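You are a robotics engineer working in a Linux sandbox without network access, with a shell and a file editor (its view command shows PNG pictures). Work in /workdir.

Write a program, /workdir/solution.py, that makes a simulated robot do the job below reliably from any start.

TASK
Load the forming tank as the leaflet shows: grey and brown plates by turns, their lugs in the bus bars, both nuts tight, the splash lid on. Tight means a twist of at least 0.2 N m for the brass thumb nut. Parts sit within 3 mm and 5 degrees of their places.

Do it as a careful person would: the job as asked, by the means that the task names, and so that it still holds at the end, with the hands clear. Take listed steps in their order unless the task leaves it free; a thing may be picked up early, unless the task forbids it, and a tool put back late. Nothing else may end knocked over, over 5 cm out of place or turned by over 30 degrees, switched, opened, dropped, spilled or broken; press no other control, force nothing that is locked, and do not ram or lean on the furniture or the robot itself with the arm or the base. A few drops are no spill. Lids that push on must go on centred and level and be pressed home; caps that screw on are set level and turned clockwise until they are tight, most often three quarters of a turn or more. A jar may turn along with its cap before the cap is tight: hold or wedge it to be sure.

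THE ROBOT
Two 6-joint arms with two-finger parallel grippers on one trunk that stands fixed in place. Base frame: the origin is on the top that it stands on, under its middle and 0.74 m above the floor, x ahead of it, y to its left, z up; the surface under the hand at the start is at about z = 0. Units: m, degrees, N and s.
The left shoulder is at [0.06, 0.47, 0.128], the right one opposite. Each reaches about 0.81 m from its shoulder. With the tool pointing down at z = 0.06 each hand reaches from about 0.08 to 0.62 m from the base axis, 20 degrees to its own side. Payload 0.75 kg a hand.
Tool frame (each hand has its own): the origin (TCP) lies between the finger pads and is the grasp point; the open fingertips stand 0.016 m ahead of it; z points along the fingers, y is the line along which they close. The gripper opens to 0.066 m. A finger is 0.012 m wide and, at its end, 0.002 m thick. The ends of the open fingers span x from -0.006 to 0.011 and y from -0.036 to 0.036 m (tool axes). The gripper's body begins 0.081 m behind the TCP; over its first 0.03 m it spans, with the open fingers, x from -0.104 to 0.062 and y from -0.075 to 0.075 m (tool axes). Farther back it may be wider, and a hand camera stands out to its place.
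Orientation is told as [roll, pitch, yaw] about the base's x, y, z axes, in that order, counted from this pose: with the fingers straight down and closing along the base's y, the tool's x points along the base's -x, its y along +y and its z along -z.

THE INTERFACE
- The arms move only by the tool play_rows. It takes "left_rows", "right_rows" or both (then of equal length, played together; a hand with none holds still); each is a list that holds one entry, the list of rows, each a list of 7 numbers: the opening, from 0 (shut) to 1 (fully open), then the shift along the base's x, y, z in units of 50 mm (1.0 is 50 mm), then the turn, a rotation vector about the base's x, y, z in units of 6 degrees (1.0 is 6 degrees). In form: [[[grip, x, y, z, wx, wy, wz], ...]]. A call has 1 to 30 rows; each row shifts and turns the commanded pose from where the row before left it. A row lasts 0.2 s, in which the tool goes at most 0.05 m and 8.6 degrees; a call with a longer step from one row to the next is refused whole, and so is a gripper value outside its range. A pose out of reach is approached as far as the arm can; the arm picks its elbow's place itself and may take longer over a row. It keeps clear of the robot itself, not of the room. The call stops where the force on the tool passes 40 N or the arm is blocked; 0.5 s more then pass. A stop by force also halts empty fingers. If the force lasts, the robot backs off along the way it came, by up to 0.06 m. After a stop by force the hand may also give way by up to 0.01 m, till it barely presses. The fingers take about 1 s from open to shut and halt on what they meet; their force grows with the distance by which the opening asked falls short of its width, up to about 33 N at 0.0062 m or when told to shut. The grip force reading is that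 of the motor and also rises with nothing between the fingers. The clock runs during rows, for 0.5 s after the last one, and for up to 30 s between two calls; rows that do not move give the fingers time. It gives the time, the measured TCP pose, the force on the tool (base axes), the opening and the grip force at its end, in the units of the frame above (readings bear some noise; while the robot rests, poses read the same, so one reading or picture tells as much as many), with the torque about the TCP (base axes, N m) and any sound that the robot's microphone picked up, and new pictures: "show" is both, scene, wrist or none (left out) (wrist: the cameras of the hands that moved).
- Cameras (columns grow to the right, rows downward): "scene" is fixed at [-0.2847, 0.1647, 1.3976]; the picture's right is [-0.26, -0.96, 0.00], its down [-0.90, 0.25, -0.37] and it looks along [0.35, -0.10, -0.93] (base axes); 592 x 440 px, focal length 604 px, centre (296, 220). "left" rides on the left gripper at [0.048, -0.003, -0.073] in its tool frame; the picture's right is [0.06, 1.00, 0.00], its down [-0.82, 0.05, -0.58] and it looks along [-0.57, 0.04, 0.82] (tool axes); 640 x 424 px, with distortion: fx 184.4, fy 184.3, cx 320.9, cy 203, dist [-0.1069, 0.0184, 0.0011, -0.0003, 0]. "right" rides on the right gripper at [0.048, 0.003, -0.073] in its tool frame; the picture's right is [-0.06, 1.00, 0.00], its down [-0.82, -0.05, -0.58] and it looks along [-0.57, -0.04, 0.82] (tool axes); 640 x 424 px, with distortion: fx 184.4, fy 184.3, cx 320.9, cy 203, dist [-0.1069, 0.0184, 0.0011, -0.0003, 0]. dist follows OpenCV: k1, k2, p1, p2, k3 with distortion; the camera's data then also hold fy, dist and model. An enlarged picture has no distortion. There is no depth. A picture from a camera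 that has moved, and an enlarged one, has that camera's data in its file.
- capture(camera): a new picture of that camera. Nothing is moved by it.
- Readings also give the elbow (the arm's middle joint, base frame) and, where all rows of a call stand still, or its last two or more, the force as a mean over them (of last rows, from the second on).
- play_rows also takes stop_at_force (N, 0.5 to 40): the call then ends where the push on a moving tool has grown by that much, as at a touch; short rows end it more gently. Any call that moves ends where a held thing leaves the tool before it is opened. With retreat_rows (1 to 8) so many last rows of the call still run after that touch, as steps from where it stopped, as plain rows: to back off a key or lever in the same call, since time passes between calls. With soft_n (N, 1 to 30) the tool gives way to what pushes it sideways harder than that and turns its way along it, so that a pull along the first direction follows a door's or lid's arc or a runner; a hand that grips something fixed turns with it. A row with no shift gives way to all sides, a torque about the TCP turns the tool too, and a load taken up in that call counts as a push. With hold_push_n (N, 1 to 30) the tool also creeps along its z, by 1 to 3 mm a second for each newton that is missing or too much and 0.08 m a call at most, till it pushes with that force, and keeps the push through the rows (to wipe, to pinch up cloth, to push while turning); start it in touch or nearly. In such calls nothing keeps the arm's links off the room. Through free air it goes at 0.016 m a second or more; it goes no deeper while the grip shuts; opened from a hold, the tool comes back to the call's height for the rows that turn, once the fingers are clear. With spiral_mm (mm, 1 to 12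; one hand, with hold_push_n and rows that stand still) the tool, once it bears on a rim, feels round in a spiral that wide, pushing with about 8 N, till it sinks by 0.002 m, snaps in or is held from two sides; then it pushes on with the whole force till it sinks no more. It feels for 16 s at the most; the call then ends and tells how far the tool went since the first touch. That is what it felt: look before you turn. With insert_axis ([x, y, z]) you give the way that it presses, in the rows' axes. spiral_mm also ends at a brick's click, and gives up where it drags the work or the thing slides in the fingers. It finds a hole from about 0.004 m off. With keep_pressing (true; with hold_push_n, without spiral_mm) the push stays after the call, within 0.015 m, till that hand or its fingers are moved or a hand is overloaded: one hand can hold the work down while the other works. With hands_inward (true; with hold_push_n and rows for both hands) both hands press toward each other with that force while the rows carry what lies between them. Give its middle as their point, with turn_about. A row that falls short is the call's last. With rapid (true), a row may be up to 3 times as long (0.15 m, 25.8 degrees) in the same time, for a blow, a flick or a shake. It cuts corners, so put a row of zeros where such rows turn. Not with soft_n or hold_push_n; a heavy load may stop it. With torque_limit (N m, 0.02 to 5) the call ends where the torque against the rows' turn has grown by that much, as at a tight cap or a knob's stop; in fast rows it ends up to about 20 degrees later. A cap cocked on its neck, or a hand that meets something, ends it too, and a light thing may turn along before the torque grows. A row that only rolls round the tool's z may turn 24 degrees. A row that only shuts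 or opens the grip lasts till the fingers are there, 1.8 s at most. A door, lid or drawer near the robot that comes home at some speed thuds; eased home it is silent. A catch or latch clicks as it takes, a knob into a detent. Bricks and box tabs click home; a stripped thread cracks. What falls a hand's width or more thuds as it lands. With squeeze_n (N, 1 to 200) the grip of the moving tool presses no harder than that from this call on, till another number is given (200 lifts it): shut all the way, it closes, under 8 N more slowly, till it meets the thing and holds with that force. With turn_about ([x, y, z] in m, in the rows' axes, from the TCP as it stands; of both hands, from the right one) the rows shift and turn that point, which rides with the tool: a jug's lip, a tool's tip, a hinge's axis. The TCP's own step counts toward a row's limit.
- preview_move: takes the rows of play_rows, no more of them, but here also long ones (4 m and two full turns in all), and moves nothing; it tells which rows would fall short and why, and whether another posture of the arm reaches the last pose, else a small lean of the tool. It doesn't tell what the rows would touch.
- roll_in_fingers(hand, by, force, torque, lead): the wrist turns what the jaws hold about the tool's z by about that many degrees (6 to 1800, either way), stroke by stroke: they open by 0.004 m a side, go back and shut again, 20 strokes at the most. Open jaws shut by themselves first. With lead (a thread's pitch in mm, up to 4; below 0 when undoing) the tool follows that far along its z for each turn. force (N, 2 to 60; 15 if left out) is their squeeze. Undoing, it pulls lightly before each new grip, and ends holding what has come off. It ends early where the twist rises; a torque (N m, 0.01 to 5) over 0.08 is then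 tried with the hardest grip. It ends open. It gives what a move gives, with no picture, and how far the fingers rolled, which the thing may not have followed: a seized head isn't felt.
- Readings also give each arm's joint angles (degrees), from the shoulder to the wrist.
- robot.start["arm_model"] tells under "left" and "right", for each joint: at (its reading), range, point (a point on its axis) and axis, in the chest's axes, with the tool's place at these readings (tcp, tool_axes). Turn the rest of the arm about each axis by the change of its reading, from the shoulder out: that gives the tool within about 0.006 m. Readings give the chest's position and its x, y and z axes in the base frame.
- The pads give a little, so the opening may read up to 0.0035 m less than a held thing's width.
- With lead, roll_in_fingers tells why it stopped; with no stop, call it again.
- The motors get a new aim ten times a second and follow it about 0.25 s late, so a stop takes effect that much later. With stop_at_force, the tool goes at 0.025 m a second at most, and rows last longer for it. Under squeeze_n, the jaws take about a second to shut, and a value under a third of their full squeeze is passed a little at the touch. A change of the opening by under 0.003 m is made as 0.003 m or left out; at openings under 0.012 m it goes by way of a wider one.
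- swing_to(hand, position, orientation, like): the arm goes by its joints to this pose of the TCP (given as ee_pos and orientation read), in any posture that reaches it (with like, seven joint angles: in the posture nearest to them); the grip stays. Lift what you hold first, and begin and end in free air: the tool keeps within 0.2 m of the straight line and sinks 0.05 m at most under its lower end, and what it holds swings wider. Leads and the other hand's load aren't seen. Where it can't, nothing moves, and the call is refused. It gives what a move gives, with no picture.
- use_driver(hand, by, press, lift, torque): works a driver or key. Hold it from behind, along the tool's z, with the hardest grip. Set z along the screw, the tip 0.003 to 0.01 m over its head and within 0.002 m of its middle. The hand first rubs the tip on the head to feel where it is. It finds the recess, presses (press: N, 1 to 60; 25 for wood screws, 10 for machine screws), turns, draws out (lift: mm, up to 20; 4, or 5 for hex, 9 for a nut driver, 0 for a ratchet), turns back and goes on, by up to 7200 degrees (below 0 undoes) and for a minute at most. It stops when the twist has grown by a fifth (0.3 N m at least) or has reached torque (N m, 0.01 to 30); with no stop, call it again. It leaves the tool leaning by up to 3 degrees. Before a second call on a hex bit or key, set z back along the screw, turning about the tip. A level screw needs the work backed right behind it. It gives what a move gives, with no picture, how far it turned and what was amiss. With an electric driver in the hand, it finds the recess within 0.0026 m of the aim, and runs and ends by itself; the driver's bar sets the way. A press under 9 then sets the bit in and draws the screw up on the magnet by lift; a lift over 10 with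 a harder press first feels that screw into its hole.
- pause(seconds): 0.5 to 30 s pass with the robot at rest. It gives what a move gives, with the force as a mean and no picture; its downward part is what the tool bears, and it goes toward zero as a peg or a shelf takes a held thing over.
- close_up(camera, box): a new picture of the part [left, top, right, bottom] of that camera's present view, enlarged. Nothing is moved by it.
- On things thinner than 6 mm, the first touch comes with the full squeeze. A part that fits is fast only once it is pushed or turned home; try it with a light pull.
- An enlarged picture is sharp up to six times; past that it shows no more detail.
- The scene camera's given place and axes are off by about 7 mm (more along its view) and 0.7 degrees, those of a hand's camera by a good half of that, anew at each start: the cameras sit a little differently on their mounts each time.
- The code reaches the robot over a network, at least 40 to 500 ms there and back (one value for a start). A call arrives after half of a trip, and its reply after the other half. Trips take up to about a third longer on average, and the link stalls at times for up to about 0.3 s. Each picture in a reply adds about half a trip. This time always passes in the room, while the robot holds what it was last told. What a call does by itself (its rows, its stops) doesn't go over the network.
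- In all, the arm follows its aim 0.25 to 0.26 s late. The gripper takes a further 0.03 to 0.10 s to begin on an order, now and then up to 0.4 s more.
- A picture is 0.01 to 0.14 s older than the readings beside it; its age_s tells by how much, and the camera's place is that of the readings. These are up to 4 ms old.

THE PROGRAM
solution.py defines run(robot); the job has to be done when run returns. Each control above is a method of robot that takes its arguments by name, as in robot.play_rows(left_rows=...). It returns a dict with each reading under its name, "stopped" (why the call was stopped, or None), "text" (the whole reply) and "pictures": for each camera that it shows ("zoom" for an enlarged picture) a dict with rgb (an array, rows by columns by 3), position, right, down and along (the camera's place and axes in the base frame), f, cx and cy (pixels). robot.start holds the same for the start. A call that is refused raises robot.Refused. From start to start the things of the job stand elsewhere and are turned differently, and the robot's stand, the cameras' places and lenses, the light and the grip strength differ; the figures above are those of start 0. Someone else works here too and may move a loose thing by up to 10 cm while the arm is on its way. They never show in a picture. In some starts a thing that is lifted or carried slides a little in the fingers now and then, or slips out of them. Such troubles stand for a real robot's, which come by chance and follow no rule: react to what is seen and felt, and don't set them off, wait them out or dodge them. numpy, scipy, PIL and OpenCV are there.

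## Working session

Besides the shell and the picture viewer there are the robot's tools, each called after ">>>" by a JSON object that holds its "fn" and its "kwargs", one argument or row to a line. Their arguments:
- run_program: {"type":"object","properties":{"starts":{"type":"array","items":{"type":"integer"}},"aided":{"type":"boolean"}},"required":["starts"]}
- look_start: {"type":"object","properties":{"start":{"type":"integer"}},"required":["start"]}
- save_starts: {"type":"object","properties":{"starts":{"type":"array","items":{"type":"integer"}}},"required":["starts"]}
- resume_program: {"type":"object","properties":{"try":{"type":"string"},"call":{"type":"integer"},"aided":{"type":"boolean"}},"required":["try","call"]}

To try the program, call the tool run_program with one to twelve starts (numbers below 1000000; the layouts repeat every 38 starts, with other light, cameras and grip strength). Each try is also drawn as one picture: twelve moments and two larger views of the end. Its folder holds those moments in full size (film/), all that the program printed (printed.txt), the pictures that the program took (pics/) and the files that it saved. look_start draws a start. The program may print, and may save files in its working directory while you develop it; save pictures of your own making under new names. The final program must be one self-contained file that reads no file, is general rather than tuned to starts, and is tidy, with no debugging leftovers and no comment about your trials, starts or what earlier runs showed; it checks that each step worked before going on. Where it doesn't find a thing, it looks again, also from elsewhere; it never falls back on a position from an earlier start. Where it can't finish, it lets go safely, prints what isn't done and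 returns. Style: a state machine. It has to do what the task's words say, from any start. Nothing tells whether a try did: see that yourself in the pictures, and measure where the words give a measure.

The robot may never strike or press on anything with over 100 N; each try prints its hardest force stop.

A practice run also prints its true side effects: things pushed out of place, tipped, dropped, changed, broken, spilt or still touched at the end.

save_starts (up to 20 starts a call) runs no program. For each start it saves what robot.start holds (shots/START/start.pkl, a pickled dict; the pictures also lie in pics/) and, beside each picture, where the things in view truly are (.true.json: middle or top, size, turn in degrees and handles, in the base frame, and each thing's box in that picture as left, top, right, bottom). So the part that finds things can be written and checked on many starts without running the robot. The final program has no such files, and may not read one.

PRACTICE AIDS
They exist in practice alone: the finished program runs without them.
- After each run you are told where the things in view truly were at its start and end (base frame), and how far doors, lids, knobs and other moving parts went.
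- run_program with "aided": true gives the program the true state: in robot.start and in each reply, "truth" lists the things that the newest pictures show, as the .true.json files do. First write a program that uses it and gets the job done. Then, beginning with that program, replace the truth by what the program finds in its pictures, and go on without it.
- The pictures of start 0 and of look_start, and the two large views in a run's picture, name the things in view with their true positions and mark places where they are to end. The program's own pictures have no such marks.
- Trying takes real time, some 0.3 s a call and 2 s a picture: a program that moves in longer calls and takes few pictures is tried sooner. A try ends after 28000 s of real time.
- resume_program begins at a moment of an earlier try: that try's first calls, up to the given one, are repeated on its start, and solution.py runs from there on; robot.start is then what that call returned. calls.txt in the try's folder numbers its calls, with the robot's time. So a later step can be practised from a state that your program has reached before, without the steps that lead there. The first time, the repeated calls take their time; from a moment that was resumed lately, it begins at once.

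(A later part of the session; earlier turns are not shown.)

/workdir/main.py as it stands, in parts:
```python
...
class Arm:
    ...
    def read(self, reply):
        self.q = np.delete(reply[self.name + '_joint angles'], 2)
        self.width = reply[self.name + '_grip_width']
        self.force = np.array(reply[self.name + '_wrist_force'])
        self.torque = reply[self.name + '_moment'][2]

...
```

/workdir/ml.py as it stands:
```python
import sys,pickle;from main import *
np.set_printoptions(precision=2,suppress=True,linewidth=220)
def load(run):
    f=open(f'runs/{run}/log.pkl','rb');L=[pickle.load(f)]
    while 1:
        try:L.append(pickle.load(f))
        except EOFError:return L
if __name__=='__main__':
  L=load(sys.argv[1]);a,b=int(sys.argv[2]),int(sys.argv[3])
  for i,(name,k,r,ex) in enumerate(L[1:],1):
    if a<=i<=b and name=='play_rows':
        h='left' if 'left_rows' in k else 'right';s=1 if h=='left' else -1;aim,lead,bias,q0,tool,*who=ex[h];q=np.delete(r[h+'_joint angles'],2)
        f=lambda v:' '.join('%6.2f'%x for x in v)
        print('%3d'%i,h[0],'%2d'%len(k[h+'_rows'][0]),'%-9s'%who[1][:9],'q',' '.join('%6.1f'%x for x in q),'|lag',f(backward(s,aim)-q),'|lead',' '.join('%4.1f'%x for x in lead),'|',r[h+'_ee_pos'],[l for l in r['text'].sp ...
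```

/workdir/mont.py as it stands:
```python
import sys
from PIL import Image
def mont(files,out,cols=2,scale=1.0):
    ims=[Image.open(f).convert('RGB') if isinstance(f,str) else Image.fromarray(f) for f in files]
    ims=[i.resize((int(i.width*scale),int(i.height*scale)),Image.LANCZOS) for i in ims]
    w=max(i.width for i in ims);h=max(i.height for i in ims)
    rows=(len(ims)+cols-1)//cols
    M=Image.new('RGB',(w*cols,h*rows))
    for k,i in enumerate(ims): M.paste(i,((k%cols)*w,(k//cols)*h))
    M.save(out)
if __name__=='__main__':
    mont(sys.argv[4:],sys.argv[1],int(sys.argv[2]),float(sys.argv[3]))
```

```bash
cd /workdir && cat dev.py rpl.py tl.py st.py; ls
```

```text
"""dev wrapper: logs calls, draws fits, replays"""
import pickle,os,sys,time,traceback,numpy as np,cv2,builtins
np.set_printoptions(precision=2,suppress=True,linewidth=200)
def draw(view,items):
    im=((view.rgb/255.)**.75*255).astype('uint8').copy()
    for (T,P,D),col in items:
        uv,n=view.trace(T,P,D)
        for p in uv[np.isfinite(uv).all(1)&(abs(uv)<5000).all(1)]: cv2.circle(im,tuple(np.round(p*16).astype(int)),9,col,-1,cv2.LINE_AA,4)
    return im
class Rec:
    def __init__(s,r,log=None):
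        s.r=r;s.n=0;s.replay=log;s.t0=time.time();s.busy=0
        if log is None: s.start=r.start;s.Refused=r.Refused;s.f=open('log.pkl','wb');pickle.dump(s.pack(dict(r.start)),s.f)
        else: s.f=open(log,'rb');s.start=s.unpack(pickle.load(s.f));s.Refused=type('Refused',(Exception,),{})
        s.last=s.start;s.truth=s.start.get('truth')
    def pack(s,r):
        r=dict(r);r['pictures']={k:{**v,'rgb':cv2.imencode('.png',v['rgb'],[cv2.IMWRITE_PNG_COMPRESSION,1])[1]} for k,v in (r.get('pictures') or {}).items()};return r
    def unpack(s,r):
        for v in r['pictures'].values(): v['rgb']=cv2.imdecode(v['rgb'],1)
        return r
    def __getattr__(s,name):
        if name.startswith('_'): raise AttributeError(name)
        def call(**k):
            s.n+=1;t=time.time()
            if s.replay:
                nm,_,r,_=pickle.load(s.f);r=s.unpack(r)
                if nm!=name: raise SystemExit(f'replay diverged at {s.n}: {nm} vs {name}')
            else:
                r=getattr(s.r,name)(**k);pickle.dump((name,k,s.pack(r),s.extra() if 'extra' in s.__dict__ else None),s.f);s.f.flush()
            s.busy+=time.time()-t
            if r.get('truth'): s.truth=r['truth']
            if r.get('t') is not None: s.last=r
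            if r.get('stopped'): (s.pr if 'torque grew' in r['stopped'] else print)('  STOPPED',s.n,name,r['stopped'][:150])
            if 'sound' in r.get('text','') or name not in('play_rows','capture','close_up'): print('  TEXT',name,[l for l in r['text'].split('\n') if not l.startswith(('left_','right_','chest','t:','truth'))])
            return r
        return call
def wrap(G,body=None,out='.'):
    def run(robot,log=None):
        R=Rec(robot,log);os.makedirs(out+'/fits',exist_ok=True);Fit=G['Fit'];init=Fit.__init__;U=np.array([1e3]*3+[1]*3)
        lf=open(out+'/log.txt','w')
        def pr(*a,**k):
            builtins.print('[%d %.0fs]'%(R.n,R.last['t']),*a,flush=True,file=lf)
            if str(a[0]).startswith(('Trouble','SLID','MOVED','Not','Done','The')): builtins.print('[%d %.0fs]'%(R.n,R.last['t']),*a,flush=True)
        G['print']=builtins.print if body and not G.get('QUIET') and 0 else pr;R.pr=pr
        fl=open(out+'/fits.txt','w')
        vi=G['View'].__init__
        def vinit(s,p): vi(s,p);s.n=R.n;s.items=[]
        G['View'].__init__=vinit
        def finit(s,views,shape,A,sigma,*a,**k):
            t=time.time();init(s,views,shape,A,sigma,*a,**k);who=sys._getframe(1).f_code.co_name+'<'+sys._getframe(2).f_code.co_name
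            builtins.print(R.n,who,[v.n for v in views],np.round(s.scores,2),[len(o[1]) for o in s.outlines],'x',s.x*U,'sig',np.array(sigma,float),'left',s.spread,'%.1fs'%(time.time()-t),file=fl,flush=True)
            for v,P,D in s.outlines:
                v.items.append(((s.T,P,D,v.T),[(255,0,255),(0,255,0),(255,255,0),(0,255,255)][min(len(v.items),1+len(v.items)%3) if len(v.items) else 0]))
                T0=v.T;its=[((T0@G['inv'](Tv)@T,P,D),c) for (T,P,D,Tv),c in v.items]
                cv2.imwrite(out+'/fits/%04d.jpg'%v.n,draw(v,its)[...,::-1],[cv2.IMWRITE_JPEG_QUALITY,92])
        Fit.__init__=finit
        if G.get('CK'):
            import cloud;job=cloud.load(G,G['CK']);job.robot=R
            for a in job.arms: a.robot=R
        else: job=G['Job'](R)
        G['JOB']=job
        R.extra=lambda:{a.name:(a.aim.copy(),a.lead.copy(),None,a.q.copy(),a.tool,sys._getframe(3).f_code.co_name,sys._getframe(4).f_code.co_name) for a in job.arms}
        def save(name):
            for a in job.arms: a.robot=None
            job.robot=None
            import cloud;cloud.dump(job,G,out+'/ck/%04d_%s.pkl'%(R.n,name))
            job.robot=R
            for a in job.arms: a.robot=R
        os.makedirs(out+'/ck',exist_ok=True)
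        def hook(name):
            f=getattr(G['Job'],name)
            def g(s,*a,**k): save(name);return f(s,*a,**k)
            g.__name__=name;setattr(G['Job'],name,g)
        for n in ('choose','tighten','insert','recover','count_plates'):
            if hasattr(G['Job'],n): hook(n)
        try:
            (body or G['Job'].run)(job)
        except Exception: traceback.print_exc(file=sys.stdout)
        builtins.print('real %.0f s, in calls %.0f s, cpu %.0f s, calls %d, cal'%(time.time()-R.t0,R.busy,time.process_time(),R.n),job.calibration.x)
    return run
if __name__=='__main__':
    d=sys.argv[1];G={'__name__':'sol'};exec(compile(open('main.py').read(),'main.py','exec'),G)
    os.makedirs('rp',exist_ok=True);wrap(G,None,'rp')(None,f'runs/{d}/log.pkl')
import sys,dev,os
G={'__name__':'sol'};exec(compile(open('main.py').read(),'main.py','exec'),G)
body=None
if len(sys.argv)>2: exec(open(sys.argv[2]).read(),G);body=G['BODY']
os.makedirs('rp',exist_ok=True);dev.wrap(G,body,'rp')(None,f'runs/{sys.argv[1]}/log.pkl')
import sys,numpy as np
from ml import load
L=load(sys.argv[1]);a,b=int(sys.argv[2]),int(sys.argv[3]);key=sys.argv[4] if len(sys.argv)>4 else None
for i,(name,k,r,ex) in enumerate(L[1:],1):
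    if a<=i<=b:
        h='left' if 'left_rows' in k or k.get('camera')=='left' else 'right'
        print(i,name[:5],h[0],len(k.get(h+'_rows',[[]])[0]),ex[h][5:],'t',r.get('t'),r.get(h+'_ee_pos'),r.get(h+'_orientation'),'F',r.get(h+'_wrist_force'),'w',r.get(h+'_grip_width'),r.get(h+'_grip_force'),[l for l in r['text'].split('\n') if 'sound' in l or 'heard' in l or 'reach' in l],[(t['centre'],t['yaw'],t.get('tilt')) for t in r.get('truth') or [] if key and key in t['name'] and abs(t['centre'][2]-.059)>.002] if name!='play_rows' else '')
import sys,re,glob,numpy as np,collections
np.set_printoptions(precision=2,suppress=True,linewidth=200)
D=collections.defaultdict(list)
nums=lambda l:[float(x) for x in re.findall(r'-?\d+\.?\d*',l.split('] ',1)[1])]
for r in sys.argv[1:]:
  for f in glob.glob(f'runs/{r}_*/log.txt'):
    k=None;n=0
    for l in open(f):
        if 'MOVE ' in l: k=l.split()[5]
        if 'miss' in l and 'Trouble' not in l: n+=1
        if 'lower' in l and n: D[k,'looks'].append([n]);n=0
        if 'CHECK' in l: D[k,'check'].append(nums(l))
        if 'entered' in l: D[k,'entered'].append(nums(l))
        if '] grip' in l: D[k,'grip'].append(np.multiply(nums(l),[1e3]+[1]*6))
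        if 'twist' in l: D['nut','twist'].append(np.abs(nums(l)))
        if '] nut' in l: D['nut','see'].append(nums(l))
for k,v in sorted(D.items()):
    v=np.array(v);print(k,len(v),'mean',v.mean(0),'\n     min',v.min(0),'max',v.max(0))
__pycache__
arm.pkl
b1.py
b2.py
b3.py
b4.py
b5.py
b6.py
ba1.py
base.py
bias.py
build.sh
c1.py
c2.py
c3.py
c4.py
c5.py
cal2.py
calib.py
cloud.py
col.py
dev.py
ed.py
f1.py
f2.py
f3.py
f4.py
ft.py
k1.py
k2.py
k3.py
kin.py
lg.py
main.py
ml.py
models.py
mont.py
mounts.pkl
old
p1.py
p2.py
p2_c4.py
p3.py
p3_c4.py
pics
pl.py
pv.py
rg.py
rp
rpl.py
runs
shots
solution.py
st.py
start0
survey.py
t1.py
t2.py
tl.py
v
views.pkl
vis.py
```

```bash
cd /workdir && for s in 9 24 18 30; do echo "== $s"; cat runs/020_start$s/printed.txt | cut -c1-220 | head -40; done; cat ml.py
```

```text
== 9
  STOPPED 74 play_rows stopped in row 4 (left hand): the held thing left the tool; the commanded pose is now the measured one
[74 110s] Trouble: the grey plate has slipped from the fingers
[85 120s] The count grey 3 [0.44 0.76 0.35 0.76 0.68 0.21 0.26 0.34 0.29 0.26 0.43 0.82]
[132 201s] Trouble: no grip leads to the grey plate in slot 1
[133 210s] Trouble: no grip leads to the grey plate in slot 1
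[133 210s] Trouble: no grip leads to the grey plate in slot 1
[133 210s] Trouble: no grip leads to the grey plate in slot 1
[133 210s] Trouble: no grip leads to the grey plate in slot 1
[133 210s] Trouble: no grip leads to the grey plate in slot 1
[133 210s] Trouble: no grip leads to the grey plate in slot 1
[133 210s] Trouble: no grip leads to the grey plate in slot 1
[133 210s] Not done: grey plate in slot 1, brown plate in slot 2, brown plate in slot 4, brown plate in slot 6, brown plate in slot 8, blue bar, red bar, nut on the blue bar, nut on the red bar, splash lid
real 401 s, in calls 257 s, cpu 82 s, calls 133, cal [311.97  28.96  -0.14   0.08  -0.14  -0.03   0.55  -1.13   1.27   0.19   1.18  -1.73  -2.03   1.73   3.36]
== 24
  STOPPED 142 play_rows stopped in row 4 (right hand): the held thing left the tool; the commanded pose is now the measured one
[142 245s] Trouble: the brown plate has slipped from the fingers
[153 257s] The count brown 4 [0.73 0.79 0.81 0.86 0.66 0.78 0.7  0.67]
[203 347s] Trouble: no grip leads to the brown plate in slot 4
[204 357s] Trouble: no grip leads to the brown plate in slot 4
[204 357s] Trouble: no grip leads to the brown plate in slot 4
[204 357s] Trouble: no grip leads to the brown plate in slot 4
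[204 357s] Trouble: no grip leads to the brown plate in slot 4
[204 357s] Trouble: no grip leads to the brown plate in slot 4
[204 357s] Trouble: no grip leads to the brown plate in slot 4
[204 357s] Trouble: no grip leads to the brown plate in slot 4
[204 357s] Not done: brown plate in slot 4, brown plate in slot 6, brown plate in slot 8, blue bar, red bar, nut on the blue bar, nut on the red bar, splash lid
real 629 s, in calls 431 s, cpu 128 s, calls 204, cal [314.23  27.57  -0.64  -0.09  -0.08  -0.1    1.57  -1.85   0.62  -1.08  -0.31  -0.29   1.96   0.39  -4.58]
== 18
  STOPPED 250 play_rows stopped in row 4 (right hand): the held thing left the tool; the commanded pose is now the measured one
[250 376s] Trouble: the brown plate has slipped from the fingers
[261 387s] The count brown 1 [0.29 0.31 0.38 0.32 0.73]
[261 387s] Trouble: no grip leads to the brown plate in slot 8
[261 387s] Trouble: no grip leads to the brown plate in slot 8
[261 387s] Trouble: no grip leads to the brown plate in slot 8
[261 387s] Trouble: no grip leads to the brown plate in slot 8
[261 387s] Trouble: no grip leads to the brown plate in slot 8
[261 387s] Trouble: no grip leads to the brown plate in slot 8
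[261 387s] Trouble: no grip leads to the brown plate in slot 8
[261 387s] Not done: brown plate in slot 8, blue bar, red bar, nut on the blue bar, nut on the red bar, splash lid
real 658 s, in calls 476 s, cpu 121 s, calls 261, cal [262.42  31.45   0.11  -0.11  -0.16   0.11  -0.91   0.29  -0.51  -0.5   -0.02  -0.73   2.14  -0.27  -1.86]
== 30
  STOPPED 48 play_rows stopped in row 6 (right hand): the held thing left the tool; the commanded pose is now the measured one
[48 99s] Trouble: the grey plate has slipped from the fingers
[59 111s] The count grey 5 [0.84 0.85 0.37 0.74 0.72 0.27 0.27 0.27 0.8  0.33 0.57 0.37 0.26 0.27]
  STOPPED 162 play_rows stopped in row 8 (left hand): the held thing left the tool; the commanded pose is now the measured one
[162 299s] Trouble: the grey plate has slipped from the fingers
[173 311s] The count grey 1 [0.38 0.35 0.26 0.28 0.33 0.84 0.72 0.67 0.79 0.71]
  STOPPED 427 play_rows stopped in row 5 (right hand): the held thing left the tool; the commanded pose is now the measured one
[427 775s] Trouble: the brass nut has slipped from the fingers
[433 789s] Trouble: the brass nut is gone from where it lay
[476 880s] Trouble: the brass nut is not found
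[504 953s] Trouble: the brass nut is gone from where it lay
[537 1033s] Trouble: the brass nut is gone from where it lay
[569 1113s] Trouble: the brass nut is gone from where it lay
[614 1204s] Trouble: the brass nut is not found
[656 1289s] Trouble: the brass nut is not found
[656 1289s] Not done: nut on the red bar, splash lid
real 1667 s, in calls 1356 s, cpu 245 s, calls 656, cal [265.45 -20.72   0.16  -0.36  -0.17  -0.17   1.    -1.4   -1.02   0.07   0.44  -0.66  -0.79  -0.78   0.15]
import sys,pickle;from main import *
np.set_printoptions(precision=2,suppress=True,linewidth=220)
def load(run):
    f=open(f'runs/{run}/log.pkl','rb');L=[pickle.load(f)]
    while 1:
        try:L.append(pickle.load(f))
        except EOFError:return L
if __name__=='__main__':
  L=load(sys.argv[1]);a,b=int(sys.argv[2]),int(sys.argv[3])
  for i,(name,k,r,ex) in enumerate(L[1:],1):
    if a<=i<=b and name=='play_rows':
        h='left' if 'left_rows' in k else 'right';s=1 if h=='left' else -1;aim,lead,bias,q0,tool,*who=ex[h];q=np.delete(r[h+'_joint angles'],2)
        f=lambda v:' '.join('%6.2f'%x for x in v)
        print('%3d'%i,h[0],'%2d'%len(k[h+'_rows'][0]),'%-9s'%who[1][:9],'q',' '.join('%6.1f'%x for x in q),'|lag',f(backward(s,aim)-q),'|lead',' '.join('%4.1f'%x for x in lead),'|',r[h+'_ee_pos'],[l for l in r['text'].split('\n') if not l.startswith(('left_','right_','chest','t:','truth'))] if len(sys.argv)>4 else '')
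```

```bash
cd /workdir && grep -E "^15[0-3] " runs/020_start24/fits.txt | cut -c1-200; python3 mont.py v/a.png 2 1.3 runs/020_start24/fits/0150.jpg runs/020_start24/fits/0151.jpg runs/020_start24/fits/0152.jpg runs/020_start24/fits/0153.jpg; ls runs/020_start24/fits | sed -n 60,110p | tr '\n' ' '
```

```text
150 look<plates_in_rack [150] [0.6] [664] x [ 0.07 -1.2   0.32 -0.06 -0.19  0.13] sig [1.44 1.44 2.   0.41 0.41 0.41] left [0.71 0.32 0.67 0.14 0.26 0.11] 0.5s
150 <genexpr><spot [150] [0.4] [109] x [ 0.47  0.24 -0.44  0.07 -0.    0.91] sig [6.  4.  3.  0.7 0.7 2.5] left [1.41 0.64 2.87 0.68 0.7  0.4 ] 0.1s
150 <genexpr><spot [150] [0.4] [107] x [ 3.91  0.61 -0.26  0.08  0.03  0.85] sig [6.  4.  3.  0.7 0.7 2.5] left [1.04 0.65 2.86 0.69 0.69 0.44] 0.1s
150 <genexpr><spot [150] [0.42] [98] x [-1.6   0.61 -0.05  0.03 -0.    0.26] sig [6.  4.  3.  0.7 0.7 2.5] left [1.21 0.68 2.87 0.69 0.69 0.5 ] 0.2s
150 <genexpr><spot [150] [0.41] [93] x [-2.19  0.77 -0.11  0.04  0.03  0.75] sig [6.  4.  3.  0.7 0.7 2.5] left [1.44 0.71 2.88 0.69 0.7  0.54] 0.1s
150 <genexpr><spot [150] [0.46] [81] x [ 5.66  0.71  0.38  0.05  0.09 -0.03] sig [6.  4.  3.  0.7 0.7 2.5] left [1.32 0.82 2.87 0.69 0.69 0.75] 0.1s
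150 <genexpr><spot [150] [0.54] [76] x [11.87  0.79  0.71  0.1   0.13  0.09] sig [6.  4.  3.  0.7 0.7 2.5] left [1.46 0.94 2.85 0.69 0.69 0.79] 0.1s
150 <genexpr><spot [150] [0.62] [66] x [7.63 0.91 0.59 0.06 0.08 0.35] sig [6.  4.  3.  0.7 0.7 2.5] left [1.38 1.12 2.85 0.69 0.69 0.86] 0.1s
150 <genexpr><spot [150] [0.84] [61] x [ 2.64  0.75  0.03  0.05  0.03 -0.03] sig [6.  4.  3.  0.7 0.7 2.5] left [1.31 1.13 2.83 0.69 0.69 0.79] 0.1s
150 <genexpr><spot [150] [0.61] [63] x [ 6.71 -8.57 -3.32  0.05  0.18  0.43] sig [6.  4.  3.  0.7 0.7 2.5] left [2.76 2.1  2.24 0.69 0.64 1.38] 0.1s
150 <genexpr><spot [150] [0.86] [41] x [-0.52 -0.04 -0.41 -0.02  0.05  0.04] sig [6.  4.  3.  0.7 0.7 2.5] left [0.79 0.57 2.79 0.7  0.7  2.49] 0.1s
150 <genexpr><spot [150] [0.96] [33] x [ 0.32  3.28  0.65 -0.03 -0.01 -0.01] sig [6.  4.  3.  0.7 0.7 2.5] left [1.84 0.79 2.74 0.7  0.69 2.49] 0.0s
151 look<plates_in_rack [151] [0.66] [570] x [-0.55 -0.58 -0.66  0.17  0.25 -0.  ] sig [1.43 1.43 1.99 0.4  0.41 0.41] left [0.4  0.22 0.31 0.09 0.17 0.09] 0.3s
151 measure<plates_in_rack [148, 151] [0.78 0.76] [92, 79] x [ 0.19 -0.09  0.32  0.2   0.05  0.24] sig [0.7 1.  0.5 2.  0.5 0.7] left [0.37 0.63 0.33 0.48 0.34 0.24] 0.1s
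151 measure<plates_in_rack [148, 151] [0.73 0.79] [92, 81] x [ 0.17 -0.01 -0.04  0.03  0.01  0.31] sig [0.7 1.  0.5 2.  0.5 0.7] left [0.37 0.8  0.36 0.61 0.34 0.32] 0.1s
151 measure<plates_in_rack [148, 151] [0.78 0.79] [87, 89] x [ 0.76  0.49  0.08 -3.85  0.11  0.28] sig [0.7 1.  0.5 2.  0.5 0.7] left [0.36 0.88 0.38 0.7  0.34 0.42] 0.1s
151 measure<plates_in_rack [148, 151] [0.84 0.78] [74, 82] x [-0.03 -0.1   0.05  0.12 -0.03  0.01] sig [0.7 1.  0.5 2.  0.5 0.7] left [0.41 0.92 0.41 0.71 0.35 0.45] 0.1s
151 lug_evidence<plates_in_rack [148] [0.8] [92] x [ 0.04 -0.36  0.15 -0.21  0.01  0.05] sig [0.7 1.5 0.5 1.5 0.5 0.7] left [0.39 1.02 0.46 0.78 0.36 0.38] 0.1s
151 lug_evidence<plates_in_rack [148] [0.28] [46] x [ 0.09  0.12  0.04 -0.03  0.03  0.  ] sig [0.4 0.8 0.4 0.3 0.2 0.2] left [0.3  0.5  0.39 0.27 0.17 0.2 ] 0.0s
151 lug_evidence<plates_in_rack [148] [0.71] [50] x [ 0.35  0.16  0.03 -0.03  0.14  0.01] sig [0.4 0.8 0.4 0.3 0.2 0.2] left [0.28 0.48 0.38 0.25 0.16 0.2 ] 0.0s
151 lug_evidence<plates_in_rack [151] [0.74] [80] x [ 0.1   0.13 -0.03  0.12  0.13  0.02] sig [0.7 1.5 0.5 1.5 0.5 0.7] left [0.47 0.73 0.48 0.55 0.39 0.29] 0.1s
151 lug_evidence<plates_in_rack [151] [0.19] [38] x [-0.03 -0.19 -0.01  0.14 -0.01 -0.01] sig [0.4 0.8 0.4 0.3 0.2 0.2] left [0.35 0.47 0.4  0.25 0.18 0.2 ] 0.0s
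151 lug_evidence<plates_in_rack [151] [0.59] [39] x [ 0.15  0.12  0.   -0.13  0.06  0.  ] sig [0.4 0.8 0.4 0.3 0.2 0.2] left [0.32 0.45 0.4  0.25 0.17 0.2 ] 0.0s
151 lug_evidence<plates_in_rack [148] [0.81] [84] x [-0.01 -0.33  0.11 -0.13 -0.    0.03] sig [0.7 1.5 0.5 1.5 0.5 0.7] left [0.42 1.16 0.47 0.87 0.37 0.45] 0.1s
151 lug_evidence<plates_in_rack [148] [0.74] [47] x [ 0.13 -0.07  0.    0.01  0.05  0.  ] sig [0.4 0.8 0.4 0.3 0.2 0.2] left [0.28 0.51 0.38 0.26 0.16 0.2 ] 0.0s
151 lug_evidence<plates_in_rack [148] [0.2] [44] x [-0.02 -0.14  0.02  0.03 -0.01 -0.  ] sig [0.4 0.8 0.4 0.3 0.2 0.2] left [0.33 0.54 0.38 0.27 0.18 0.2 ] 0.0s
151 lug_evidence<plates_in_rack [151] [0.79] [81] x [0.15 0.19 0.03 0.12 0.06 0.12] sig [0.7 1.5 0.5 1.5 0.5 0.7] left [0.44 1.   0.48 0.74 0.39 0.37] 0.1s
151 lug_evidence<plates_in_rack [151] [0.73] [39] x [-0.01 -0.04 -0.   -0.   -0.   -0.  ] sig [0.4 0.8 0.4 0.3 0.2 0.2] left [0.3  0.47 0.39 0.25 0.17 0.2 ] 0.0s
151 lug_evidence<plates_in_rack [151] [0.3] [39] x [-0.16 -0.1  -0.03 -0.   -0.07 -0.  ] sig [0.4 0.8 0.4 0.3 0.2 0.2] left [0.32 0.49 0.39 0.26 0.18 0.2 ] 0.0s
151 lug_evidence<plates_in_rack [148] [0.88] [79] x [ 0.05 -0.23  0.09 -0.02 -0.03  0.16] sig [0.7 1.5 0.5 1.5 0.5 0.7] left [0.42 1.2  0.46 0.9  0.35 0.53] 0.1s
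151 lug_evidence<plates_in_rack [148] [0.54] [42] x [-0.15  0.01 -0.05  0.03 -0.05  0.  ] sig [0.4 0.8 0.4 0.3 0.2 0.2] left [0.3  0.58 0.36 0.27 0.17 0.2 ] 0.0s
151 lug_evidence<plates_in_rack [148] [0.73] [43] x [0.26 0.03 0.08 0.02 0.1  0.  ] sig [0.4 0.8 0.4 0.3 0.2 0.2] left [0.29 0.57 0.36 0.27 0.17 0.2 ] 0.0s
151 lug_evidence<plates_in_rack [151] [0.79] [87] x [ 0.2  -0.2   0.07 -0.18  0.01  0.06] sig [0.7 1.5 0.5 1.5 0.5 0.7] left [0.42 1.12 0.47 0.84 0.38 0.47] 0.1s
151 lug_evidence<plates_in_rack [151] [0.19] [39] x [-0.05  0.11  0.   -0.01 -0.02  0.  ] sig [0.4 0.8 0.4 0.3 0.2 0.2] left [0.37 0.55 0.39 0.27 0.19 0.2 ] 0.0s
151 lug_evidence<plates_in_rack [151] [0.83] [38] x [ 0.2  -0.03  0.05  0.03  0.08  0.  ] sig [0.4 0.8 0.4 0.3 0.2 0.2] left [0.29 0.52 0.38 0.26 0.17 0.2 ] 0.0s
151 lug_evidence<plates_in_rack [148] [0.85] [64] x [-0.   -0.09  0.05  0.07 -0.02  0.03] sig [0.7 1.5 0.5 1.5 0.5 0.7] left [0.46 1.22 0.47 0.91 0.37 0.6 ] 0.0s
151 lug_evidence<plates_in_rack [148] [0.86] [43] x [-0.   -0.07 -0.01 -0.   -0.   -0.  ] sig [0.4 0.8 0.4 0.3 0.2 0.2] left [0.29 0.58 0.36 0.27 0.17 0.2 ] 0.0s
151 lug_evidence<plates_in_rack [148] [0.17] [35] x [-0.    0.03 -0.01 -0.01 -0.01  0.  ] sig [0.4 0.8 0.4 0.3 0.2 0.2] left [0.33 0.71 0.39 0.29 0.18 0.2 ] 0.0s
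151 lug_evidence<plates_in_rack [151] [0.84] [74] x [ 0.06 -0.11  0.01 -0.08 -0.05  0.14] sig [0.7 1.5 0.5 1.5 0.5 0.7] left [0.47 1.21 0.48 0.88 0.38 0.5 ] 0.1s
151 lug_evidence<plates_in_rack [151] [0.83] [32] x [ 0.05 -0.    0.02 -0.01  0.02  0.  ] sig [0.4 0.8 0.4 0.3 0.2 0.2] left [0.31 0.54 0.38 0.26 0.17 0.2 ] 0.0s
151 lug_evidence<plates_in_rack [151] [0.28] [36] x [-0.09 -0.03 -0.01 -0.   -0.04 -0.  ] sig [0.4 0.8 0.4 0.3 0.2 0.2] left [0.38 0.56 0.38 0.27 0.19 0.2 ] 0.0s
151 measure<plates_in_rack [148, 151] [0.75 0.72] [134, 108] x [-0.05  0.19  0.04  0.13  0.42 -0.19] sig [0.7 1.  0.5 1.  0.5 0.7] left [0.34 0.44 0.3  0.31 0.25 0.21] 0.2s
151 measure<plates_in_rack [148, 151] [0.8  0.79] [122, 110] x [-0.02  0.04 -0.01  0.04  0.11  0.07] sig [0.7 1.  0.5 1.  0.5 0.7] left [0.36 0.6  0.33 0.42 0.26 0.28] 0.2s
151 measure<plates_in_rack [148, 151] [0.81 0.8 ] [111, 116] x [-0.2   0.38 -0.04  0.33  0.27 -0.11] sig [0.7 1.  0.5 1.  0.5 0.7] left [0.35 0.69 0.35 0.5  0.27 0.38] 0.2s
151 measure<plates_in_rack [148, 151] [0.86 0.86] [101, 98] x [ 0.02 -0.12 -0.05 -0.08 -0.    0.14] sig [0.7 1.  0.5 1.  0.5 0.7] left [0.41 0.73 0.39 0.52 0.29 0.42] 0.1s
152 look<plates_in_tank [152] [0.66] [1009] x [ 0.48 -1.69 -0.27 -0.38 -0.01 -0.03] sig [1.63 1.53 2.16 0.42 0.44 0.43] left [0.26 0.33 0.38 0.05 0.1  0.04] 0.6s
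153 look<plates_in_tank [153] [0.74] [988] x [-0.77  3.4   2.19 -1.17 -0.14  0.13] sig [1.44 1.44 2.   0.41 0.41 0.41] left [0.25 0.31 0.29 0.03 0.09 0.04] 0.3s
153 measure<<genexpr> [152, 153] [0.4  0.55] [54, 60] x [-0.3  -0.53 -9.55  0.73 -0.97 -0.32] sig [1. 1. 3. 1. 2. 1.] left [0.65 0.79 0.16 0.56 0.4  0.75] 0.1s
153 measure<<genexpr> [152, 153] [0.71 0.6 ] [101, 90] x [-0.54 -1.16  8.    1.02  0.05  0.21] sig [1. 1. 3. 1. 2. 1.] left [0.39 0.75 0.1  0.52 0.24 0.48] 0.1s
153 measure<<genexpr> [152, 153] [0.35 0.38] [107, 100] x [ 1.24  0.46  7.66 -0.9   2.86  0.8 ] sig [1. 1. 3. 1. 2. 1.] left [0.48 0.78 0.12 0.55 0.28 0.55] 0.1s
153 measure<<genexpr> [152, 153] [0.91 0.62] [28, 24] x [ 1.23  0.76 -8.5  -1.19  0.7  -0.13] sig [1. 1. 3. 1. 2. 1.] left [0.7  0.8  0.16 0.59 0.4  0.72] 0.1s
153 measure<<genexpr> [152, 153] [0.35 0.45] [99, 97] x [ 1.61 -0.38  8.33  0.51  2.74 -0.02] sig [1. 1. 3. 1. 2. 1.] left [0.5  0.78 0.12 0.54 0.3  0.6 ] 0.1s
153 measure<<genexpr> [152, 153] [0.93 0.46] [36, 35] x [ 0.65  0.1  -8.46 -0.23  0.28  0.04] sig [1. 1. 3. 1. 2. 1.] left [0.69 0.81 0.17 0.61 0.42 0.74] 0.1s
153 measure<<genexpr> [152, 153] [0.59 0.5 ] [62, 42] x [-0.96  0.87 -9.03 -0.98 -0.37 -0.08] sig [1. 1. 3. 1. 2. 1.] left [0.63 0.78 0.15 0.55 0.4  0.73] 0.1s
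153 measure<<genexpr> [152, 153] [0.77 0.58] [36, 37] x [ 0.01 -0.18 -8.19  0.38  0.26 -0.4 ] sig [1. 1. 3. 1. 2. 1.] left [0.69 0.81 0.18 0.58 0.42 0.77] 0.1s
0148.jpg 0150.jpg 0151.jpg 0152.jpg 0153.jpg 0155.jpg 0162.jpg 0163.jpg 0166.jpg 0167.jpg 0169.jpg 0170.jpg 0175.jpg 0176.jpg 0179.jpg 0187.jpg 0188.jpg 0193.jpg 0194.jpg 0196.jpg 0197.jpg 0202.jpg 0203.jpg 
```

```bash
cd /workdir && grep -H -E "left the tool" runs/01[5-9]_*/printed.txt runs/020_*/printed.txt | cut -c1-130; cat > sl.py <<'E'
import sys,glob,numpy as np
from ml import load
for pat in sys.argv[1:]:
  for d in sorted(glob.glob(f'runs/{pat}_*')):
    if 'left the tool' not in open(d+'/printed.txt').read(): continue
    L=load(d[5:])
    for i,(name,k,r,ex) in enumerate(L[1:],1):
        if r.get('stopped') and 'left the tool' in r['stopped']:
            h='left' if 'left_rows' in k else 'right'
            prev=next(x[2] for x in L[i-1:0:-1] if x[0]=='play_rows')
            print(d[5:],i,h,ex[h][5:],'rows',len(k[h+'_rows'][0]),r['stopped'][8:18],'from',prev[h+'_ee_pos'],'to',r[h+'_ee_pos'],'w',prev[h+'_grip_width'],r[h+'_grip_width'],'dt %.1f'%(r['t']-prev['t']),[l[:60] for l in r['text'].split('\n') if 'sound' in l or 'heard' in l])
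E
python3 sl.py 015 016 017 018 020
```

```text
runs/017_start5/printed.txt:  STOPPED 76 play_rows stopped in row 4 (left hand): the held thing left the tool; the commanded pose 
runs/017_start7/printed.txt:  STOPPED 170 play_rows stopped in row 6 (left hand): the held thing left the tool; the commanded pose
runs/017_start9/printed.txt:  STOPPED 159 play_rows stopped in row 6 (left hand): the held thing left the tool; the commanded pose
runs/018_start12/printed.txt:  STOPPED 46 play_rows stopped in row 4 (left hand): the held thing left the tool; the commanded pose
runs/018_start14/printed.txt:  STOPPED 332 play_rows stopped in row 5 (right hand): the held thing left the tool; the commanded po
runs/018_start14/printed.txt:  STOPPED 428 play_rows stopped in row 5 (right hand): the held thing left the tool; the commanded po
runs/018_start30/printed.txt:  STOPPED 125 play_rows stopped in row 4 (left hand): the held thing left the tool; the commanded pos
runs/018_start9/printed.txt:  STOPPED 210 play_rows stopped in row 4 (right hand): the held thing left the tool; the commanded pos
runs/020_start14/printed.txt:  STOPPED 239 play_rows stopped in row 4 (right hand): the held thing left the tool; the commanded po
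runs/020_start18/printed.txt:  STOPPED 250 play_rows stopped in row 4 (right hand): the held thing left the tool; the commanded po
runs/020_start24/printed.txt:  STOPPED 142 play_rows stopped in row 4 (right hand): the held thing left the tool; the commanded po
runs/020_start30/printed.txt:  STOPPED 48 play_rows stopped in row 6 (right hand): the held thing left the tool; the commanded pos
runs/020_start30/printed.txt:  STOPPED 162 play_rows stopped in row 8 (left hand): the held thing left the tool; the commanded pos
runs/020_start30/printed.txt:  STOPPED 427 play_rows stopped in row 5 (right hand): the held thing left the tool; the commanded po
runs/020_start7/printed.txt:  STOPPED 49 play_rows stopped in row 4 (left hand): the held thing left the tool; the commanded pose 
runs/020_start9/printed.txt:  STOPPED 74 play_rows stopped in row 4 (left hand): the held thing left the tool; the commanded pose 
017_start5 76 left ('go', 'carry') rows 4 in row 4 ( from [0.3088, 0.208, 0.0884] to [0.3094, 0.2085, 0.1306] w 0.0016 0.0 dt 1.8 []
017_start7 170 left ('go', 'carry') rows 9 in row 6 ( from [0.3145, -0.0161, 0.093] to [0.3147, -0.0173, 0.1606] w 0.0016 0.0 dt 2.4 []
017_start9 159 left ('go', 'carry') rows 9 in row 6 ( from [0.3162, -0.0137, 0.093] to [0.3139, -0.0121, 0.1668] w 0.0016 0.0 dt 2.3 []
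018_start12 46 left ('go', 'carry') rows 4 in row 4 ( from [0.3007, 0.2878, 0.0846] to [0.3001, 0.2865, 0.1287] w 0.0017 0.0 dt 1.9 []
018_start14 332 right ('go', 'carry') rows 5 in row 5 ( from [0.3131, -0.3579, 0.0188] to [0.3123, -0.3642, 0.0675] w 0.0231 0.0 dt 2.2 []
018_start14 428 right ('go', 'travel') rows 20 in row 5 ( from [0.2971, -0.3576, 0.0761] to [0.2977, -0.3537, 0.1738] w 0.0247 0.0 dt 2.3 ['heard: thud']
018_start30 125 left ('go', 'carry') rows 4 in row 4 ( from [0.2558, 0.2088, 0.0848] to [0.2562, 0.2092, 0.1288] w 0.0016 0.0 dt 2.0 []
018_start9 210 right ('go', 'carry') rows 4 in row 4 ( from [0.301, -0.1689, 0.0863] to [0.3, -0.168, 0.1289] w 0.0016 0.0 dt 1.7 []
020_start14 239 right ('go', 'carry') rows 4 in row 4 ( from [0.3046, -0.2434, 0.0888] to [0.3043, -0.2436, 0.1328] w 0.0018 0.0 dt 1.9 []
020_start18 250 right ('go', 'carry') rows 4 in row 4 ( from [0.2544, -0.2443, 0.082] to [0.2552, -0.2436, 0.1266] w 0.0018 0.0 dt 1.9 []
020_start24 142 right ('go', 'carry') rows 4 in row 4 ( from [0.3071, -0.2042, 0.0843] to [0.3077, -0.2036, 0.1284] w 0.0016 0.0 dt 2.1 []
020_start30 48 right ('go', 'carry') rows 9 in row 6 ( from [0.2643, 0.0082, 0.0871] to [0.2648, 0.0093, 0.1663] w 0.0016 0.0 dt 2.1 []
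020_start30 162 left ('go', 'lower') rows 10 in row 8 ( from [0.2668, 0.0474, 0.1578] to [0.2665, 0.048, 0.1054] w 0.0016 0.0 dt 4.2 []
020_start30 427 right ('go', 'carry') rows 5 in row 5 ( from [0.1724, -0.3718, 0.0208] to [0.1726, -0.3716, 0.0721] w 0.0232 0.0 dt 2.2 []
020_start7 49 left ('go', 'carry') rows 4 in row 4 ( from [0.3173, 0.3583, 0.087] to [0.3182, 0.36, 0.1299] w 0.0016 0.0 dt 1.9 []
020_start9 74 left ('go', 'carry') rows 4 in row 4 ( from [0.309, 0.3587, 0.0868] to [0.3092, 0.3595, 0.1296] w 0.0016 0.0 dt 1.9 []
```

```bash
cd /workdir && cat > pv2.py <<'E'
import sys,cv2,numpy as np
from ml import load
L=load(sys.argv[1]);ims=[]
for n in map(int,sys.argv[2:]):
    for k,v in L[n][2]['pictures'].items():
        im=cv2.imdecode(v['rgb'],1)[...,::-1];im=((im/255.)**.75*255).astype('uint8').copy();cv2.putText(im,str(n),(5,20),0,.6,(0,255,255),2);ims.append(cv2.resize(im,(640,424)))
while len(ims)%2: ims.append(ims[0]*0)
cv2.imwrite('v/a.png',np.vstack([np.hstack(ims[i:i+2]) for i in range(0,len(ims),2)]))
E
ls runs/020_start18/fits | tail -7; python3 pv2.py 020_start18 255 256 258 259 260 261; python3 - <<'E'
from ml import load
L=load('020_start18')
for t in L[259][2]['truth']:
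    if 'plate' in t['name'] and t['centre'][1]<-.1: print(t)
E
```

```text
0245.jpg
0255.jpg
0256.jpg
0258.jpg
0259.jpg
0260.jpg
0261.jpg
{'name': 'small positive plate', 'centre': [0.261, -0.234, 0.065], 'size': [0.003, 0.076, 0.104], 'yaw': -90.0, 'tilt': 11, 'foot_top_z': [0.007, 0.123]}
```

View /workdir/v/a.png

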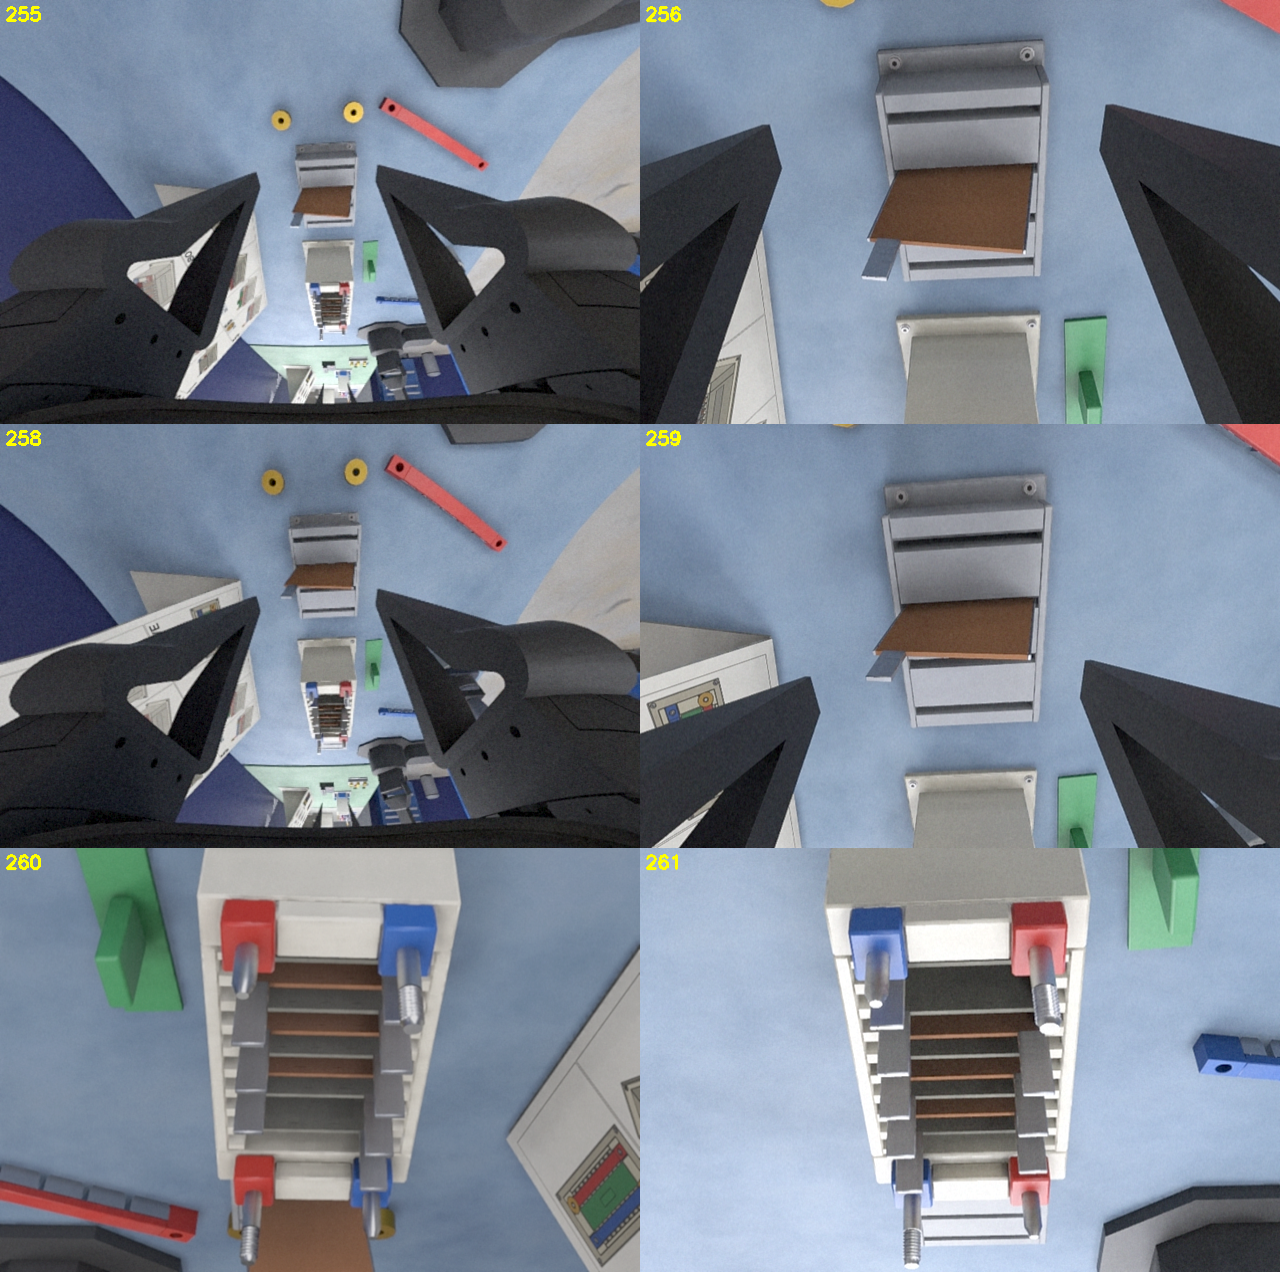

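```bash
cd /workdir && cat > sl2.py <<'E'
import sys,glob,numpy as np
from ml import load
for pat in sys.argv[1:]:
  for d in sorted(glob.glob(f'runs/{pat}_*')):
    if 'left the tool' not in open(d+'/printed.txt').read(): continue
    L=load(d[5:])
    for i,(name,k,r,ex) in enumerate(L[1:],1):
        if r.get('stopped') and 'left the tool' in r['stopped']:
            h='left' if 'left_rows' in k else 'right';p=np.array(r[h+'_ee_pos'])
            prev=next(x[2] for x in L[i-1:0:-1] if x[0]=='play_rows');w=prev[h+'_grip_width']
            key='plate' if w<.004 else 'nut' if w>.02 else ''
            print(d[5:],i,key,p)
            seen=set()
            for j in range(i,min(i+14,len(L))):
                for t in L[j][2].get('truth') or []:
                    if key in t['name'] and np.linalg.norm(np.array(t['centre'][:2])-p[:2])<(.015 if key=='plate' else .2):
                        s=str((t['name'],t['centre'],t['yaw'],t.get('tilt')))
                        if s not in seen: print('   ',j,s);seen.add(s)
E
python3 sl2.py 017 018 020 | cut -c1-150
```

```text
017_start5 76 plate [0.31 0.21 0.13]
    76 ('small negative plate', [0.305, 0.206, 0.058], 89.0, 0)
    82 ('small negative plate', [0.305, 0.205, 0.058], 90.0, 1)
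017_start7 170 plate [ 0.31 -0.02  0.16]
    170 ('small positive plate', [0.309, -0.018, 0.06], 90.0, 0)
    182 ('small positive plate', [0.312, -0.02, 0.164], 90.0, 2)
017_start9 159 plate [ 0.31 -0.01  0.17]
    159 ('small negative plate', [0.31, -0.002, 0.06], -90.0, 0)
    159 ('small positive plate', [0.309, -0.018, 0.06], 90.0, 0)
    172 ('small positive plate', [0.312, -0.021, 0.164], 90.0, 2)
018_start12 46 plate [0.3  0.29 0.13]
    46 ('small negative plate', [0.304, 0.289, 0.058], -90.0, 2)
    56 ('small negative plate', [0.304, 0.288, 0.058], -90.0, 2)
    57 ('small negative plate', [0.304, 0.289, 0.102], -90.0, 1)
018_start14 332 nut [ 0.31 -0.36  0.07]
    332 ('brass thumb nut', [0.179, -0.371, 0.008], 31.0, 0)
    332 ('brass thumb nut', [0.295, -0.355, 0.008], -38.0, 0)
    340 ('brass thumb nut', [0.18, -0.371, 0.008], 24.0, 0)
    341 ('brass thumb nut', [0.181, -0.371, 0.06], 24.0, 0)
018_start14 428 nut [ 0.3  -0.35  0.17]
    428 ('brass thumb nut', [0.411, -0.32, 0.008], 53.0, 0)
    437 ('brass thumb nut', [0.412, -0.318, 0.008], 60.0, 0)
    438 ('brass thumb nut', [0.412, -0.317, 0.059], 60.0, 1)
018_start30 125 plate [0.26 0.21 0.13]
    125 ('small negative plate', [0.256, 0.204, 0.058], 90.0, 4)
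018_start9 210 plate [ 0.3  -0.17  0.13]
    210 ('small positive plate', [0.305, -0.17, 0.058], -90.0, 0)
    220 ('small positive plate', [0.305, -0.17, 0.058], -90.0, 1)
    221 ('small positive plate', [0.304, -0.169, 0.101], -90.0, 2)
020_start14 239 plate [ 0.3  -0.24  0.13]
    239 ('small positive plate', [0.305, -0.239, 0.058], -90.0, 3)
020_start18 250 plate [ 0.26 -0.24  0.13]
    250 ('small positive plate', [0.261, -0.234, 0.065], -90.0, 11)
020_start24 142 plate [ 0.31 -0.2   0.13]
    142 ('small positive plate', [0.306, -0.201, 0.058], 90.0, 3)
020_start30 48 plate [0.26 0.01 0.17]
    48 ('small negative plate', [0.26, 0.012, 0.06], -90.0, 0)
020_start30 162 plate [0.27 0.05 0.11]
    162 ('small negative plate', [0.26, 0.044, 0.06], -90.0, 0)
020_start30 427 nut [ 0.17 -0.37  0.07]
    427 ('brass thumb nut', [0.167, -0.371, 0.008], -65.0, 0)
    432 ('brass thumb nut', [0.115, -0.382, 0.008], -64.0, 0)
    433 ('brass thumb nut', [0.071, -0.391, 0.008], -56.0, 3)
    434 ('brass thumb nut', [0.071, -0.391, 0.008], -56.0, 0)
020_start7 49 plate [0.32 0.36 0.13]
    49 ('small negative plate', [0.306, 0.356, 0.058], -90.0, 3)
020_start9 74 plate [0.31 0.36 0.13]
    74 ('small negative plate', [0.304, 0.358, 0.058], -90.0, 0)
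```

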